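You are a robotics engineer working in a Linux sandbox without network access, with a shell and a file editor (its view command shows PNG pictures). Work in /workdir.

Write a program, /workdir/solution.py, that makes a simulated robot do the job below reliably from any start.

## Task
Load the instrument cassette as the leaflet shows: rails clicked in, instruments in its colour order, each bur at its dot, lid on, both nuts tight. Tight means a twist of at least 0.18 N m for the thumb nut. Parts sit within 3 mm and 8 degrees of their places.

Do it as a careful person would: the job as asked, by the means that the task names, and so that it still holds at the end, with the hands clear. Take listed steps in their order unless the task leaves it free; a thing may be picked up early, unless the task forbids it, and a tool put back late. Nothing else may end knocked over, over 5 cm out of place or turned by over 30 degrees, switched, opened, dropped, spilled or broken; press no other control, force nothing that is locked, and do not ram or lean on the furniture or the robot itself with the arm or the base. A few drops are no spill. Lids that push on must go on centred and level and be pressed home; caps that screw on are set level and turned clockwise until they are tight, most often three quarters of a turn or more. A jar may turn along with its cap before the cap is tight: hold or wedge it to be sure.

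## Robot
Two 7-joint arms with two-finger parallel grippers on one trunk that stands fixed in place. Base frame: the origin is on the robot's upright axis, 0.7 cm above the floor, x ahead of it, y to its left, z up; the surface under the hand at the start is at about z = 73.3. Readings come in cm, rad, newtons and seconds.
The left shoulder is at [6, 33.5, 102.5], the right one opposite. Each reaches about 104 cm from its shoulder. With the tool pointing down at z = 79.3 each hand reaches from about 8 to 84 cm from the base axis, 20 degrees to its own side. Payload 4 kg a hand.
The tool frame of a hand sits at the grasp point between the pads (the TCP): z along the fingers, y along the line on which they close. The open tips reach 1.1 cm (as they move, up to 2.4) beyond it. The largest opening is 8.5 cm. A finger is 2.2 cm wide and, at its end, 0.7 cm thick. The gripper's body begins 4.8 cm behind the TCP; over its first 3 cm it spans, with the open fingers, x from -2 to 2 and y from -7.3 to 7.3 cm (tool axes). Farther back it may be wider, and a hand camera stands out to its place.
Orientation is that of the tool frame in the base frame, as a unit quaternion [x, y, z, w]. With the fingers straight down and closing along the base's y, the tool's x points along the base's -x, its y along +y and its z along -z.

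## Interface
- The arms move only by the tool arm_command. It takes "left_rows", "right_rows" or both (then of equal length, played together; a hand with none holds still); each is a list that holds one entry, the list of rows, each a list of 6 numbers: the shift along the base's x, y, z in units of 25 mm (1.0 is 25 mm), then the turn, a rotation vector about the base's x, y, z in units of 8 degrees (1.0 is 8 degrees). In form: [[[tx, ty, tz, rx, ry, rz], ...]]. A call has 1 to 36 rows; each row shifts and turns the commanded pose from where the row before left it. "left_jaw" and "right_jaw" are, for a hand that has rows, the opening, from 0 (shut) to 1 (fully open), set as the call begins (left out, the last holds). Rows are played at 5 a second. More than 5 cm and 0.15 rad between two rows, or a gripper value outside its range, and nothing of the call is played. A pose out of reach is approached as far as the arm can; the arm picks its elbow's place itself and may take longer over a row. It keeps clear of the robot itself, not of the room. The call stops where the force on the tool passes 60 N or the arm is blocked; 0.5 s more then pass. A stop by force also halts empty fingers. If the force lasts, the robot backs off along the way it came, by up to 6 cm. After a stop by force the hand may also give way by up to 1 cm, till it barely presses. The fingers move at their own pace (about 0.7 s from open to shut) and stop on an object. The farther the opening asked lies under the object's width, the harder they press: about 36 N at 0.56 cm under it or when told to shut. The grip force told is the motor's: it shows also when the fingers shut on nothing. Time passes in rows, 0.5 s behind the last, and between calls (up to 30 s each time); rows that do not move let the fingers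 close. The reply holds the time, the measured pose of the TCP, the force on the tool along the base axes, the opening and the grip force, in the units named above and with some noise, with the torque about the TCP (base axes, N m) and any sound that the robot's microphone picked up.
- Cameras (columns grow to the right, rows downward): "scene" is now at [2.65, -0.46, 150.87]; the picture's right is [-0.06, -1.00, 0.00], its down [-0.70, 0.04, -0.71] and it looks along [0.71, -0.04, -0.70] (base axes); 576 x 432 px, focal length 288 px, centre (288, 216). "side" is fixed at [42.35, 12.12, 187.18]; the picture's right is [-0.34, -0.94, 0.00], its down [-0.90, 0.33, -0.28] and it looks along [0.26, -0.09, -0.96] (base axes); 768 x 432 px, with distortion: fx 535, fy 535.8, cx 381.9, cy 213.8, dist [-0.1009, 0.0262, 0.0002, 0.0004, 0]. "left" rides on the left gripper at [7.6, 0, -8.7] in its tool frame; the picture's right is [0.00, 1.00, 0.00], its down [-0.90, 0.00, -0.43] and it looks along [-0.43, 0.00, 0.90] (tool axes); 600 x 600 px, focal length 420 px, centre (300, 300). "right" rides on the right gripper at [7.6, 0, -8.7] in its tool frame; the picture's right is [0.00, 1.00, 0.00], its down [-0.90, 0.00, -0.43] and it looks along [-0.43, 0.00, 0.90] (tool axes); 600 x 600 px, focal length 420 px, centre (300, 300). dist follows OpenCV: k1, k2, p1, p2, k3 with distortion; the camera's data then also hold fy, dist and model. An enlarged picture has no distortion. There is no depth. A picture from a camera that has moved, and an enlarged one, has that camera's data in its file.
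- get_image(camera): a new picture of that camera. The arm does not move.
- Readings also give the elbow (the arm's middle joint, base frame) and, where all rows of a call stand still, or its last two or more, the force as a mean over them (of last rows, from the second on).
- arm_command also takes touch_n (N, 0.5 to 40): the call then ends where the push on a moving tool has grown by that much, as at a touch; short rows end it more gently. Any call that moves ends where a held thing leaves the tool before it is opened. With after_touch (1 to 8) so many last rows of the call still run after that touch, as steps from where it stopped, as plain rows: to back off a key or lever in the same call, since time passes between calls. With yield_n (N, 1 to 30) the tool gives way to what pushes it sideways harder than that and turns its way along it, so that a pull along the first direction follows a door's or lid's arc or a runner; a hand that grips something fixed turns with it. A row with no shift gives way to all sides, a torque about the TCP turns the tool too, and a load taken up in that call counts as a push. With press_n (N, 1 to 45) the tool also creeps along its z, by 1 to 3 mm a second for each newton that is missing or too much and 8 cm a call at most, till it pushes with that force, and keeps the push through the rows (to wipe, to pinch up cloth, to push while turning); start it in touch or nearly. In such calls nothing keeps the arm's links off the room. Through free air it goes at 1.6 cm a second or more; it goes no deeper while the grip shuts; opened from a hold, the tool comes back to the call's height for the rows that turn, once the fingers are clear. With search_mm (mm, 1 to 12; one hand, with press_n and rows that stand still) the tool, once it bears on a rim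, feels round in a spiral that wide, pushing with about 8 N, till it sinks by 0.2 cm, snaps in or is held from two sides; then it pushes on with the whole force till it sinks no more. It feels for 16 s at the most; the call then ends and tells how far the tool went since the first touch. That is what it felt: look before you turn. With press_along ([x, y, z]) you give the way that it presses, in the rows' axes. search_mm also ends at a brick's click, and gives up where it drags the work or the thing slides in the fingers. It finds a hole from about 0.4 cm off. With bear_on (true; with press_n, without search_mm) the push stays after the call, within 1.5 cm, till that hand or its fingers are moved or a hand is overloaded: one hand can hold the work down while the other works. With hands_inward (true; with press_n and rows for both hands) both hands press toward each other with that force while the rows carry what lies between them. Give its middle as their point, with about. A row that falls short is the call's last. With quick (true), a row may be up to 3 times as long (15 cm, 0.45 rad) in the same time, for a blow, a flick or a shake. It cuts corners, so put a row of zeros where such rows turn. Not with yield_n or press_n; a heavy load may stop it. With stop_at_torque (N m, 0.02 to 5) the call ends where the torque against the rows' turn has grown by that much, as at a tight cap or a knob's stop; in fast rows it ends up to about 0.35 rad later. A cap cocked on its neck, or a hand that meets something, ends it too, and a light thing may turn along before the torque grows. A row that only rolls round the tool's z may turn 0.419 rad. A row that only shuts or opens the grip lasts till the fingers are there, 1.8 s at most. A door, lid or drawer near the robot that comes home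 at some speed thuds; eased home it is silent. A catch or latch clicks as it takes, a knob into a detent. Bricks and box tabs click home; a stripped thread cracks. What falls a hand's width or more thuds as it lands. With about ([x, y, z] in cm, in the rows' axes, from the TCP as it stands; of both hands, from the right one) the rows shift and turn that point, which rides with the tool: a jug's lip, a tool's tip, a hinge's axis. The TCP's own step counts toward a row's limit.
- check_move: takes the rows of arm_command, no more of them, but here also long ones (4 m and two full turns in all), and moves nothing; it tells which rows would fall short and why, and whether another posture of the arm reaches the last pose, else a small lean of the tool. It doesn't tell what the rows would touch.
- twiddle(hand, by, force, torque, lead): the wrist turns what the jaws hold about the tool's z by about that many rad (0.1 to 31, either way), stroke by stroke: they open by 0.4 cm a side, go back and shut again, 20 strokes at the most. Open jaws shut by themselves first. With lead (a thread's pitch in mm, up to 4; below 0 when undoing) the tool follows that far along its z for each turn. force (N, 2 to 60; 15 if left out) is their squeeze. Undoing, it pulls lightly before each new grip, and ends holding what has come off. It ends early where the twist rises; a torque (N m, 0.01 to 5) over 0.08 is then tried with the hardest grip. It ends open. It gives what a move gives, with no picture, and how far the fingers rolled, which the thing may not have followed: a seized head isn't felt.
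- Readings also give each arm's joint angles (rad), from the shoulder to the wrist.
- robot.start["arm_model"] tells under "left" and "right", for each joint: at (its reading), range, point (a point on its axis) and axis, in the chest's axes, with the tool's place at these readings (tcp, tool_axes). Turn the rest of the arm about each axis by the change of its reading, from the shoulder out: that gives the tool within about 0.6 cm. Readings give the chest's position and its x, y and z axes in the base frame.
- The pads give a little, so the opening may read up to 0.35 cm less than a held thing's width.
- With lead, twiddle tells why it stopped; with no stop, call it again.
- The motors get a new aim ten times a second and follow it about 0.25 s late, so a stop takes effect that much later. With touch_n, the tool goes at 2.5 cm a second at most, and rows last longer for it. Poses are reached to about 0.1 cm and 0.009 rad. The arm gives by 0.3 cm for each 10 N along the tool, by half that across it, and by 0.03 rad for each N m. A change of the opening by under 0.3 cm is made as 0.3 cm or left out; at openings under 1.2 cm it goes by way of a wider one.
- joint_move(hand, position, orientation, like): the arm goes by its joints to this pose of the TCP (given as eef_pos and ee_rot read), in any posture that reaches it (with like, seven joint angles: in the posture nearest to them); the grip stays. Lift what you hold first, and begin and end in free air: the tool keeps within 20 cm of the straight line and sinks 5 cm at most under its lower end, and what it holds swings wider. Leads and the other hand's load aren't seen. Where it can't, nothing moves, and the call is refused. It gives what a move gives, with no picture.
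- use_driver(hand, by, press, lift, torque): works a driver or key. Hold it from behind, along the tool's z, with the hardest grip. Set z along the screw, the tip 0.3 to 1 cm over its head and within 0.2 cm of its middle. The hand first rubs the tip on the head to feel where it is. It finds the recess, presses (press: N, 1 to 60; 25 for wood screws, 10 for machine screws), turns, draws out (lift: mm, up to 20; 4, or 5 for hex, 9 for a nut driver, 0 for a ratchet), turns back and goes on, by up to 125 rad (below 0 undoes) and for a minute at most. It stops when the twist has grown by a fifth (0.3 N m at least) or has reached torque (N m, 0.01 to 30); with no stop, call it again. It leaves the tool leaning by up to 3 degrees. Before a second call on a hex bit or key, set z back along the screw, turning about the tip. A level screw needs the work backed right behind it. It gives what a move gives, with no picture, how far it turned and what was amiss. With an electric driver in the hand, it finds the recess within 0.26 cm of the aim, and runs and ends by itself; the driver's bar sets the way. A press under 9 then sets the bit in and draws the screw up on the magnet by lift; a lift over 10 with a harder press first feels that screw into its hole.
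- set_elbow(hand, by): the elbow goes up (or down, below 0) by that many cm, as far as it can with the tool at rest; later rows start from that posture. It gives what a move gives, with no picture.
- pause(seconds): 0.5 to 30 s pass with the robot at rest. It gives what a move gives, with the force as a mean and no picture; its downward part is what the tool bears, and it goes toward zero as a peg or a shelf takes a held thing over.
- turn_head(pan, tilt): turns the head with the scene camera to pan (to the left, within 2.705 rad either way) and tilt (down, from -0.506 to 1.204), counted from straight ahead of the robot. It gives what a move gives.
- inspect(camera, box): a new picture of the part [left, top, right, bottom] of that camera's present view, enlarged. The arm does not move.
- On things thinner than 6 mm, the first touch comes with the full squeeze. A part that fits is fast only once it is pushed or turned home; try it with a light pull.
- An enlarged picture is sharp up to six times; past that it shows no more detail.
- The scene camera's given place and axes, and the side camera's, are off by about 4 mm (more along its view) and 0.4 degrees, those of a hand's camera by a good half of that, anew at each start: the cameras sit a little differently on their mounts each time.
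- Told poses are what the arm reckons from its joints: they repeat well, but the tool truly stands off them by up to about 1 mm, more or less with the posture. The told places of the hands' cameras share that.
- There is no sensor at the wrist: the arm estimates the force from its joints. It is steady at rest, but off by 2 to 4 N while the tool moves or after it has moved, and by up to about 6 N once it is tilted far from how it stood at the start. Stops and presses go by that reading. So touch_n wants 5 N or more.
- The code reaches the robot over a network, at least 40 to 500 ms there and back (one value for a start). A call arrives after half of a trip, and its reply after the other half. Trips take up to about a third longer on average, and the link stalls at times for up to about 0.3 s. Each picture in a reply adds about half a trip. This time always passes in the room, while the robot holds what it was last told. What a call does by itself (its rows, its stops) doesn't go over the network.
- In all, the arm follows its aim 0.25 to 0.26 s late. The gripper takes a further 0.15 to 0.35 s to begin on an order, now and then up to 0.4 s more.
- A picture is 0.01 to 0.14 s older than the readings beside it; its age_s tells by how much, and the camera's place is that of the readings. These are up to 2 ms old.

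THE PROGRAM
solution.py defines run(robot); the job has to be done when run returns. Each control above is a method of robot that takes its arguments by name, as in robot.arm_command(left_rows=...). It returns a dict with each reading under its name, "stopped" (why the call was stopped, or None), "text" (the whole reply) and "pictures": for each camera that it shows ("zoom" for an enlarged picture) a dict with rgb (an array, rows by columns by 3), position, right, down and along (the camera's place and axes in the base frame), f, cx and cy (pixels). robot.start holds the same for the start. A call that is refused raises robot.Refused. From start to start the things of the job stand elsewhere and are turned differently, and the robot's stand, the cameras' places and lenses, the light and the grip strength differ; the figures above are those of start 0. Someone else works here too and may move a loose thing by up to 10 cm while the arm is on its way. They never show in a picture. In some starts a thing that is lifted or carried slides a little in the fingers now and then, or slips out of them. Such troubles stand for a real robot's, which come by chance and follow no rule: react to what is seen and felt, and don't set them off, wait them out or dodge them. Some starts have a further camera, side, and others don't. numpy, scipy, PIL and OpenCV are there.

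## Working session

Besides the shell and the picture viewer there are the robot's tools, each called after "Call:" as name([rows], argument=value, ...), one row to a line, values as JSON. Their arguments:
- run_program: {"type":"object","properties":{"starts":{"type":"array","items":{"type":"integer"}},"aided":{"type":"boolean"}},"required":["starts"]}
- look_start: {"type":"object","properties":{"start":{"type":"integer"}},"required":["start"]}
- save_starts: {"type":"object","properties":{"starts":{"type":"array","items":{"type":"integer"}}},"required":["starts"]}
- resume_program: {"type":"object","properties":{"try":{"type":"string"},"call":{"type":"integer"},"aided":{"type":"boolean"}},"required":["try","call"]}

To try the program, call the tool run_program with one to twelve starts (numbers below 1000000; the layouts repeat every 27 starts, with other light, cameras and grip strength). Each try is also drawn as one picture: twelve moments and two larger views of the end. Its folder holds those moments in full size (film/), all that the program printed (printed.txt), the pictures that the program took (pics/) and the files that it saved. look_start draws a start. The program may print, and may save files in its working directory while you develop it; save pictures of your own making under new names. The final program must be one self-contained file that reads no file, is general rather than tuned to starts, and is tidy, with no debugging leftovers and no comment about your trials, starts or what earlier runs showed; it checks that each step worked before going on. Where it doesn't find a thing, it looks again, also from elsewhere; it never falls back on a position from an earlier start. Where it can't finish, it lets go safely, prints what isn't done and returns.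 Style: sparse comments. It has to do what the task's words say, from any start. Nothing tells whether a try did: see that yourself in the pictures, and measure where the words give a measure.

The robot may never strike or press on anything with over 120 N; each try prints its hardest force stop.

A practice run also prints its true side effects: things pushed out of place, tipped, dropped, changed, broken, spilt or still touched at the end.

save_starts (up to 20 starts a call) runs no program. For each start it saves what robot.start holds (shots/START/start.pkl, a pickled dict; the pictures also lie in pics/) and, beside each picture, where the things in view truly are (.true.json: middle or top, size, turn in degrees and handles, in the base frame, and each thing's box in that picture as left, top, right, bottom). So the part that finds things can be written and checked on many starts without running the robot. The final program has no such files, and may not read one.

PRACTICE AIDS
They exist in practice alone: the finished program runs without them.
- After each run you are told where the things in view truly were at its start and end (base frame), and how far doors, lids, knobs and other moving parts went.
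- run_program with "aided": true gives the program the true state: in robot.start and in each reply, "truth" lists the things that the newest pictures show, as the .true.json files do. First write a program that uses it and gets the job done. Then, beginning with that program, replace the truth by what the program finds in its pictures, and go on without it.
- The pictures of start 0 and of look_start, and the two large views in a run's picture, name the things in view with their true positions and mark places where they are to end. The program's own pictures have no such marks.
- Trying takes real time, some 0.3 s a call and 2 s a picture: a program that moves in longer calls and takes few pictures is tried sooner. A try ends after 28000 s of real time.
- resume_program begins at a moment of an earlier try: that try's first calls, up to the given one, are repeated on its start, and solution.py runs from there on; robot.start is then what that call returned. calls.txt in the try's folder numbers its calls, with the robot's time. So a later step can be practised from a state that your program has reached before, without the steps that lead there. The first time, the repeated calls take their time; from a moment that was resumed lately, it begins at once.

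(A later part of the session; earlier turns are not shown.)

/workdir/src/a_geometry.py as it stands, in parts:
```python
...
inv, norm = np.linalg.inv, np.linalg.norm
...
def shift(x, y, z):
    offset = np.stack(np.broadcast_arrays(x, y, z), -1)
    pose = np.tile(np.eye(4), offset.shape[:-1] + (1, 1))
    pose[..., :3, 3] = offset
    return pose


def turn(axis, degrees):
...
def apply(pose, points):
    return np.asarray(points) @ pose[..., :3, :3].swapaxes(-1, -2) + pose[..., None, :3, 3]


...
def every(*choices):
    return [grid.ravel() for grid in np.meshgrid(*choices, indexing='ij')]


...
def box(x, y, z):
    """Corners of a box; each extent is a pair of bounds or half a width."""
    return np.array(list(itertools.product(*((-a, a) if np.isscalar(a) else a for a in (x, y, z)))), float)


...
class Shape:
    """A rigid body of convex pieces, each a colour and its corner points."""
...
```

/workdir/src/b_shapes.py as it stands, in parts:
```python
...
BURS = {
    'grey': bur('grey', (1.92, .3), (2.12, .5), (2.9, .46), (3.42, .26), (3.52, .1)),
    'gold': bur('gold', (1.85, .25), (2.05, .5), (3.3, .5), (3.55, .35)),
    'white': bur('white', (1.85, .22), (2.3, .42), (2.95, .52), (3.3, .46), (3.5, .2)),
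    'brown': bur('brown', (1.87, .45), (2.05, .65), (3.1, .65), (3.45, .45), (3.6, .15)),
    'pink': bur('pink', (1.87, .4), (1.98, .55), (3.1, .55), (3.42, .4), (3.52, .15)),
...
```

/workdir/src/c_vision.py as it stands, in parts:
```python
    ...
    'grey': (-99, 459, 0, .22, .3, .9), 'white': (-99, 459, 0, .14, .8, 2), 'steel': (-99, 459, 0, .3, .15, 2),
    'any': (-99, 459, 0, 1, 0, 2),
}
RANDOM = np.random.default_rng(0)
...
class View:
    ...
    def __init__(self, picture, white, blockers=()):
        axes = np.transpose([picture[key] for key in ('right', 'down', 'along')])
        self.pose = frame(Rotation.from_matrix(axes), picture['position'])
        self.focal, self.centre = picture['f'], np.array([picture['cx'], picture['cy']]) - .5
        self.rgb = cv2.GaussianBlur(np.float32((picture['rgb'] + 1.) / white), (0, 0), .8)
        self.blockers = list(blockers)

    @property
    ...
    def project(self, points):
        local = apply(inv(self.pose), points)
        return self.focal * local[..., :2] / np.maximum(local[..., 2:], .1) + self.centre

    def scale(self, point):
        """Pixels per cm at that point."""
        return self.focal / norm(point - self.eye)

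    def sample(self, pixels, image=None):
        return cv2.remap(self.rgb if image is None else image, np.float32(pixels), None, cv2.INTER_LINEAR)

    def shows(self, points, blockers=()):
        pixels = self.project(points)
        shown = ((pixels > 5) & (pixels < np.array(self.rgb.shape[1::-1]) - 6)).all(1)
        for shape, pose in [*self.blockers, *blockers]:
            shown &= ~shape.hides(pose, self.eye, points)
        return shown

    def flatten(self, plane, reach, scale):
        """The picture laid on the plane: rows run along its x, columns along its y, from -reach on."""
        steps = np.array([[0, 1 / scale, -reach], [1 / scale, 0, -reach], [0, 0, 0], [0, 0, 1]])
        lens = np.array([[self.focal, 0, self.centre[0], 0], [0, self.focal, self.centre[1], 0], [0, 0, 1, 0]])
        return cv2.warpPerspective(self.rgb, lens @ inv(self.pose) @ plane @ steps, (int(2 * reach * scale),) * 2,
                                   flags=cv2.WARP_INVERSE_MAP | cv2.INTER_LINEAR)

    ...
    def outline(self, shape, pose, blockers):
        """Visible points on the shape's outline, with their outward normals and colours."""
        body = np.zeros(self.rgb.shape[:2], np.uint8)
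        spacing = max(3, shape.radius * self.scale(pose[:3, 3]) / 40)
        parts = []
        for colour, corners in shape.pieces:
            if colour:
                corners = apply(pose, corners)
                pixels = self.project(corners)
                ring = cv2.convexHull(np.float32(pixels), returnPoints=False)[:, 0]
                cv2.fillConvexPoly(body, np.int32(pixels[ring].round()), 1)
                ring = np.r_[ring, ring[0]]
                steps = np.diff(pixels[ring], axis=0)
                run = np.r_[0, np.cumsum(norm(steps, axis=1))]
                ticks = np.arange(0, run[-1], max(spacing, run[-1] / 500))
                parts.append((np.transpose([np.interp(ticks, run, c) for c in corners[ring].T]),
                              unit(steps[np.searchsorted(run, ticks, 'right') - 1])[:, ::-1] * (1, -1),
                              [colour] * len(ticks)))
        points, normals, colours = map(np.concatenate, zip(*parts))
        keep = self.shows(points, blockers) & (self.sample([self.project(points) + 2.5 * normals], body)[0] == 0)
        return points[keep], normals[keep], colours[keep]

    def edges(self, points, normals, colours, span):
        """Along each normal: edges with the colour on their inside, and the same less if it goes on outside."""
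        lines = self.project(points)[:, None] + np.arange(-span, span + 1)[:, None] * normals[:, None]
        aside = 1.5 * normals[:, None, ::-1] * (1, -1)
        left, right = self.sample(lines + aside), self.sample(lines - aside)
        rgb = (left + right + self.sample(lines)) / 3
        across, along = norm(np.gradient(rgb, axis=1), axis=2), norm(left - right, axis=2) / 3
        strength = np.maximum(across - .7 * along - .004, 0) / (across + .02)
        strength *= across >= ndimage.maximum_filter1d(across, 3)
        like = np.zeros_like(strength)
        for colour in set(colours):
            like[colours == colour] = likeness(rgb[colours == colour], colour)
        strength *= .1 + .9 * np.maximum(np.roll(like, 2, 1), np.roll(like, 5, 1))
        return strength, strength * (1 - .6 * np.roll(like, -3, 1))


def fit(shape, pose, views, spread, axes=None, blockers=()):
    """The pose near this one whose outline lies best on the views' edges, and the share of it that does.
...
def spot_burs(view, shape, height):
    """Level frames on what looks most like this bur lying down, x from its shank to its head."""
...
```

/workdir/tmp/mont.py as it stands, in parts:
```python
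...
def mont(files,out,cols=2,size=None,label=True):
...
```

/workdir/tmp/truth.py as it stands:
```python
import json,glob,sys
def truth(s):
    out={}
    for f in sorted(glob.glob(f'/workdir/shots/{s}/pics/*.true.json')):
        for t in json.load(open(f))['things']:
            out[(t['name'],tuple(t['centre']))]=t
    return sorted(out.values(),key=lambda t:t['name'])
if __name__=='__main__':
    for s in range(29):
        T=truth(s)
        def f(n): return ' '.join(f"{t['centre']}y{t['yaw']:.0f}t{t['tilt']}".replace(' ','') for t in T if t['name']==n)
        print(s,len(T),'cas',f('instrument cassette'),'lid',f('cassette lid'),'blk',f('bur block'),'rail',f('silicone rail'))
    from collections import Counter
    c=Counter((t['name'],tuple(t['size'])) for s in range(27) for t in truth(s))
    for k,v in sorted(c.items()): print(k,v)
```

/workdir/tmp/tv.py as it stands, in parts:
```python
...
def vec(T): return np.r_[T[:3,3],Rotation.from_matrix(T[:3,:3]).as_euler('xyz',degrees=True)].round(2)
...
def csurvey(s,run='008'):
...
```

View /workdir/tmp/m.png

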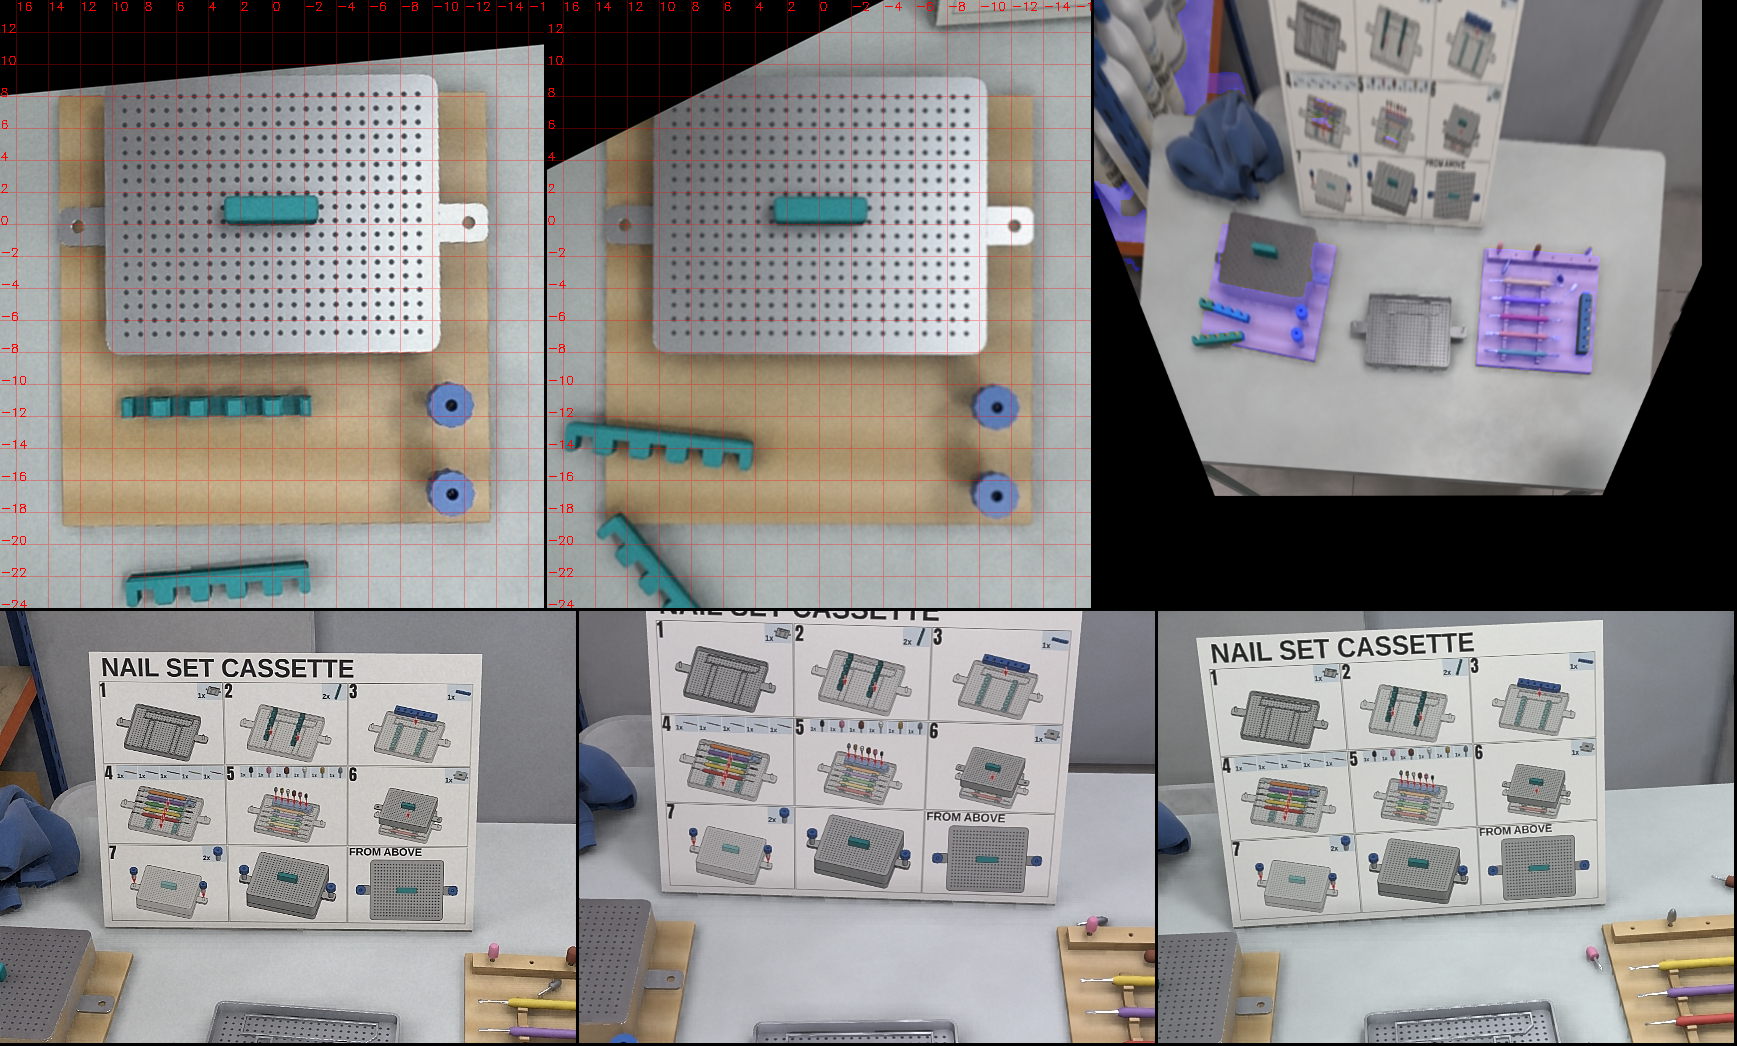

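```bash
cd /workdir && cat > tmp/t5.py <<'E'
from tv import *
P,G=csurvey(0); z=G[2,3]; p=[p for p in P if p['tag']=='leaflet'][0]; v=p['v']
uv=np.array([(89,41),(482,43),(105,316),(472,318)])
f=lambda a:(v.project(apply(shift(a[0],a[1],z+.3)@turn('z',a[2])@turn('y',a[3]),[(0,a[4],a[5]),(0,-a[4],a[5]),(0,a[4],0),(0,-a[4],0)]))-uv).ravel()
r=least_squares(f,[88,5,0,20,20,28]);print(r.x,r.fun); a=r.x
SH=Shape(('any',box((0,.1),a[4],(0,a[5]))));ims=[]
for s in (0,2,14,18,22,26):
    P,G=csurvey(s); z=G[2,3]; v=[p['v'] for p in P if p['tag']=='headall'][0]; v2=[p['v'] for p in P if p['tag']=='leaflet'][0]
    B=shift(G[0,3]+21,G[1,3]+2,z+.3)
    R=[fit(SH,B@turn('y',a[3]),[v],(4,5,.1,0,1.5,5),B) for i in range(4)]
    X,q=max(R,key=lambda r:r[1]);print(s,vec(inv(shift(*G[:3,3]))@X),np.round([r[1] for r in R],2))
    ims.append(np.uint8(np.clip(v2.flatten(X@shift(0,0,15)@turn('y',-90),22,12)*170,0,255))[::-1,::-1,::-1][60:-60])
mont(ims[:3],'/workdir/tmp/m.png',3)
E
python3 tmp/t5.py
```

```text
[88.009  2.963 -3.778 30.027 20.927 29.943] [-0.135  0.019 -0.338 -0.023  0.146 -0.286  0.359  0.289]
0 [21.07  0.65  0.31  0.01 29.89 -3.63] [0.99 1.   1.   0.99]
2 [26.93  1.39  0.18 -0.01 30.89 -0.84] [0.96 0.98 0.97 0.97]
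14 [24.36  2.82  0.3   0.   29.95 -2.72] [0.99 1.   1.   1.  ]
18 [25.51  3.36  0.29 -0.01 29.85  6.01] [1.   0.99 1.   1.  ]
22 [26.54  6.3   0.3  -0.05 29.13  5.58] [1.   0.99 0.99 0.96]
26 [25.88  4.74  0.31  0.02 29.51 -3.54] [0.99 0.99 0.99 0.99]
```

View /workdir/tmp/m.png

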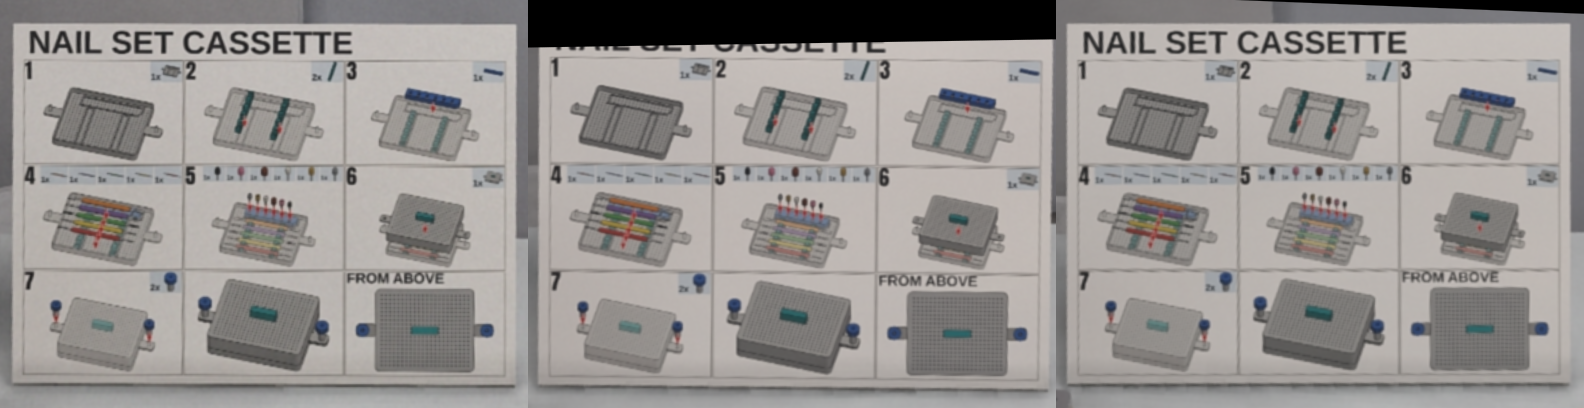

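```bash
cd /workdir && python3 - <<'E'
s=open('src/c_vision.py').read()
s=s.replace("""        self.blockers = list(blockers)
""","""        self.rgb /= np.clip(np.percentile(self.rgb[::8, ::8].max(2), 65), .7, 1.3)
        self.blockers = list(blockers)
""")
s=s.replace("""        keep = self.shows(points, blockers) & (self.sample([self.project(points) + 2.5 * normals], body)[0] == 0)
""","""        free = (self.sample([self.project(points) + 2.5 * normals], body)[0] == 0) | (colours == 'mark')
        keep = free & self.shows(points, blockers)
""")
s=s.replace("""    'any': (-99, 459, 0, 1, 0, 2),
""","""    'any': (-99, 459, 0, 1, 0, 2), 'mark': (-99, 459, 0, 1, 0, 2),
""")
s=s.replace("""    def edges(self""","""    def tint(self, point, radius):
        \"\"\"The median colour around a point.\"\"\"
        around = np.transpose(every(*[np.linspace(-.7, .7, 7) * radius * self.scale(point)] * 2))
        return np.median(self.sample([self.project([point]) + around]), axis=1, keepdims=True)

    def edges(self""")
open('src/c_vision.py','w').write(s)
E
cat > tmp/t6.py <<'E'
from tv import *
from collections import defaultdict
N={'tapered bur':'grey','diamond bur':'gold','ceramic bur':'white','coarse sanding bur':'brown','fine sanding bur':'pink','polishing bur':'black'}
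D=defaultdict(list)
for s in (0,2,14,18,22,26):
    P,G=csurvey(s); z=G[2,3]; TT=truth(s)
    for p in P:
        if p['cam']=='right' and p['tag'] in('boardfull','burs'):
            v=p['v']; out=[];t0=time.time()
            for t in TT:
                if t['name'] in N and t['tilt']>20 and v.shows(np.array([t['centre']])+[(2,2,0),(-2,-2,0),(2,-2,0),(-2,2,0)]).all():
                    sh=BURS[N[t['name']]]; R=[]
                    for x in spot_burs(v,sh,z+1.1):
                        X,q=fit(sh,x@turn('y',90)@shift(*-sh.middle),[v],(.15,.15,.1,0,3,5),x)
                        ok=norm(x[:2,3]-t['centre'][:2])<1; c=v.tint(apply(X,[(0,0,2.65)])[0],.4)
                        R.append(f"{'*' if ok else ''}{q*100:.0f}")
                        if ok: D[N[t['name']]].append(cv2.cvtColor(c,cv2.COLOR_RGB2HSV)[0,0])
                    out.append(N[t['name']][:2]+':'+','.join(R))
            print(s,p['tag'][:2],*out,round(time.time()-t0,1))
for k,v in D.items(): print(k,len(v),np.min(v,0),np.median(v,0),np.max(v,0))
E
python3 tmp/t6.py
```

```text
0 bo wh:83,88,86,85 go:*94,56,57,61 bl:0,0,78,83 gr:93,0,70,0 25.9
0 bu wh:*95,73,65,56 go:*95,84,35,36 bl:*97,65 3.8
0 bu gr:99,*93,76,61 1.3
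2 bo wh:89,83,79,82 br:*100,55,50,52 go:87,*96,55,62 bl:*98,0,0,0 gr:82,84,81,87 34.9
2 bu wh:*95,67,65,63 go:79,*90,39,37 bl:*87,71,56,55 4.0
2 bu br:*93,69,38,52 bl:*97,75,72,35 gr:94,79,58,*83 3.7
14 bo wh:78,78,76,80 pi:*97,57 bl:*100,87,0,63 21.2
14 bu wh:*99,34,60,67 bl:*99,73,46,44 2.6
14 bu pi:*93,48 1.3
18 bo br:*99,45,49,42 go:*97,86,53,58 pi:*84,47 bl:*95,0,0,0 gr:*98,100,72,100 34.6
18 bu go:*93,45,80,51 bl:*100,62 2.6
18 bu br:*85,59,37,40 pi:*79,43 bl:*97,55,73 gr:100,*97,61,57 5.1
22 bo wh:82,84,91,80 br:*100,84,56,46 go:85,*94,52,57 pi:*82,60 bl:0,0,0,0 32.7
22 bu wh:*96,65,55,53 br:*96,83,46,37 go:*94,79,48,41 bl:*97,70,36,40 4.8
22 bu br:*96,82,39,52 pi:*91,46 2.4
26 bo wh:80,73,82,78 go:55,*89,85,66 bl:*99,0,0,0 gr:77,0,0,71 26.5
26 bu wh:*94,58,64,71 go:*92,48,65,48 bl:*99,39,52,59 3.5
26 bu gr:*93,76,64,58 1.2
gold 10 [40.34   0.618  0.776] [41.407  0.626  0.981] [43.335  0.648  1.066]
white 5 [0.095 0.013 1.086] [11.902  0.028  1.106] [26.943  0.035  1.132]
black 12 [220.38    0.046   0.286] [229.727   0.061   0.313] [243.357   0.076   0.351]
grey 5 [234.434   0.02    0.593] [270.317   0.047   0.678] [345.296   0.067   0.827]
brown 7 [13.234  0.496  0.609] [13.755  0.501  0.64 ] [14.457  0.507  0.644]
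pink 6 [336.251   0.35    1.093] [336.786   0.354   1.116] [337.235   0.36    1.173]
```

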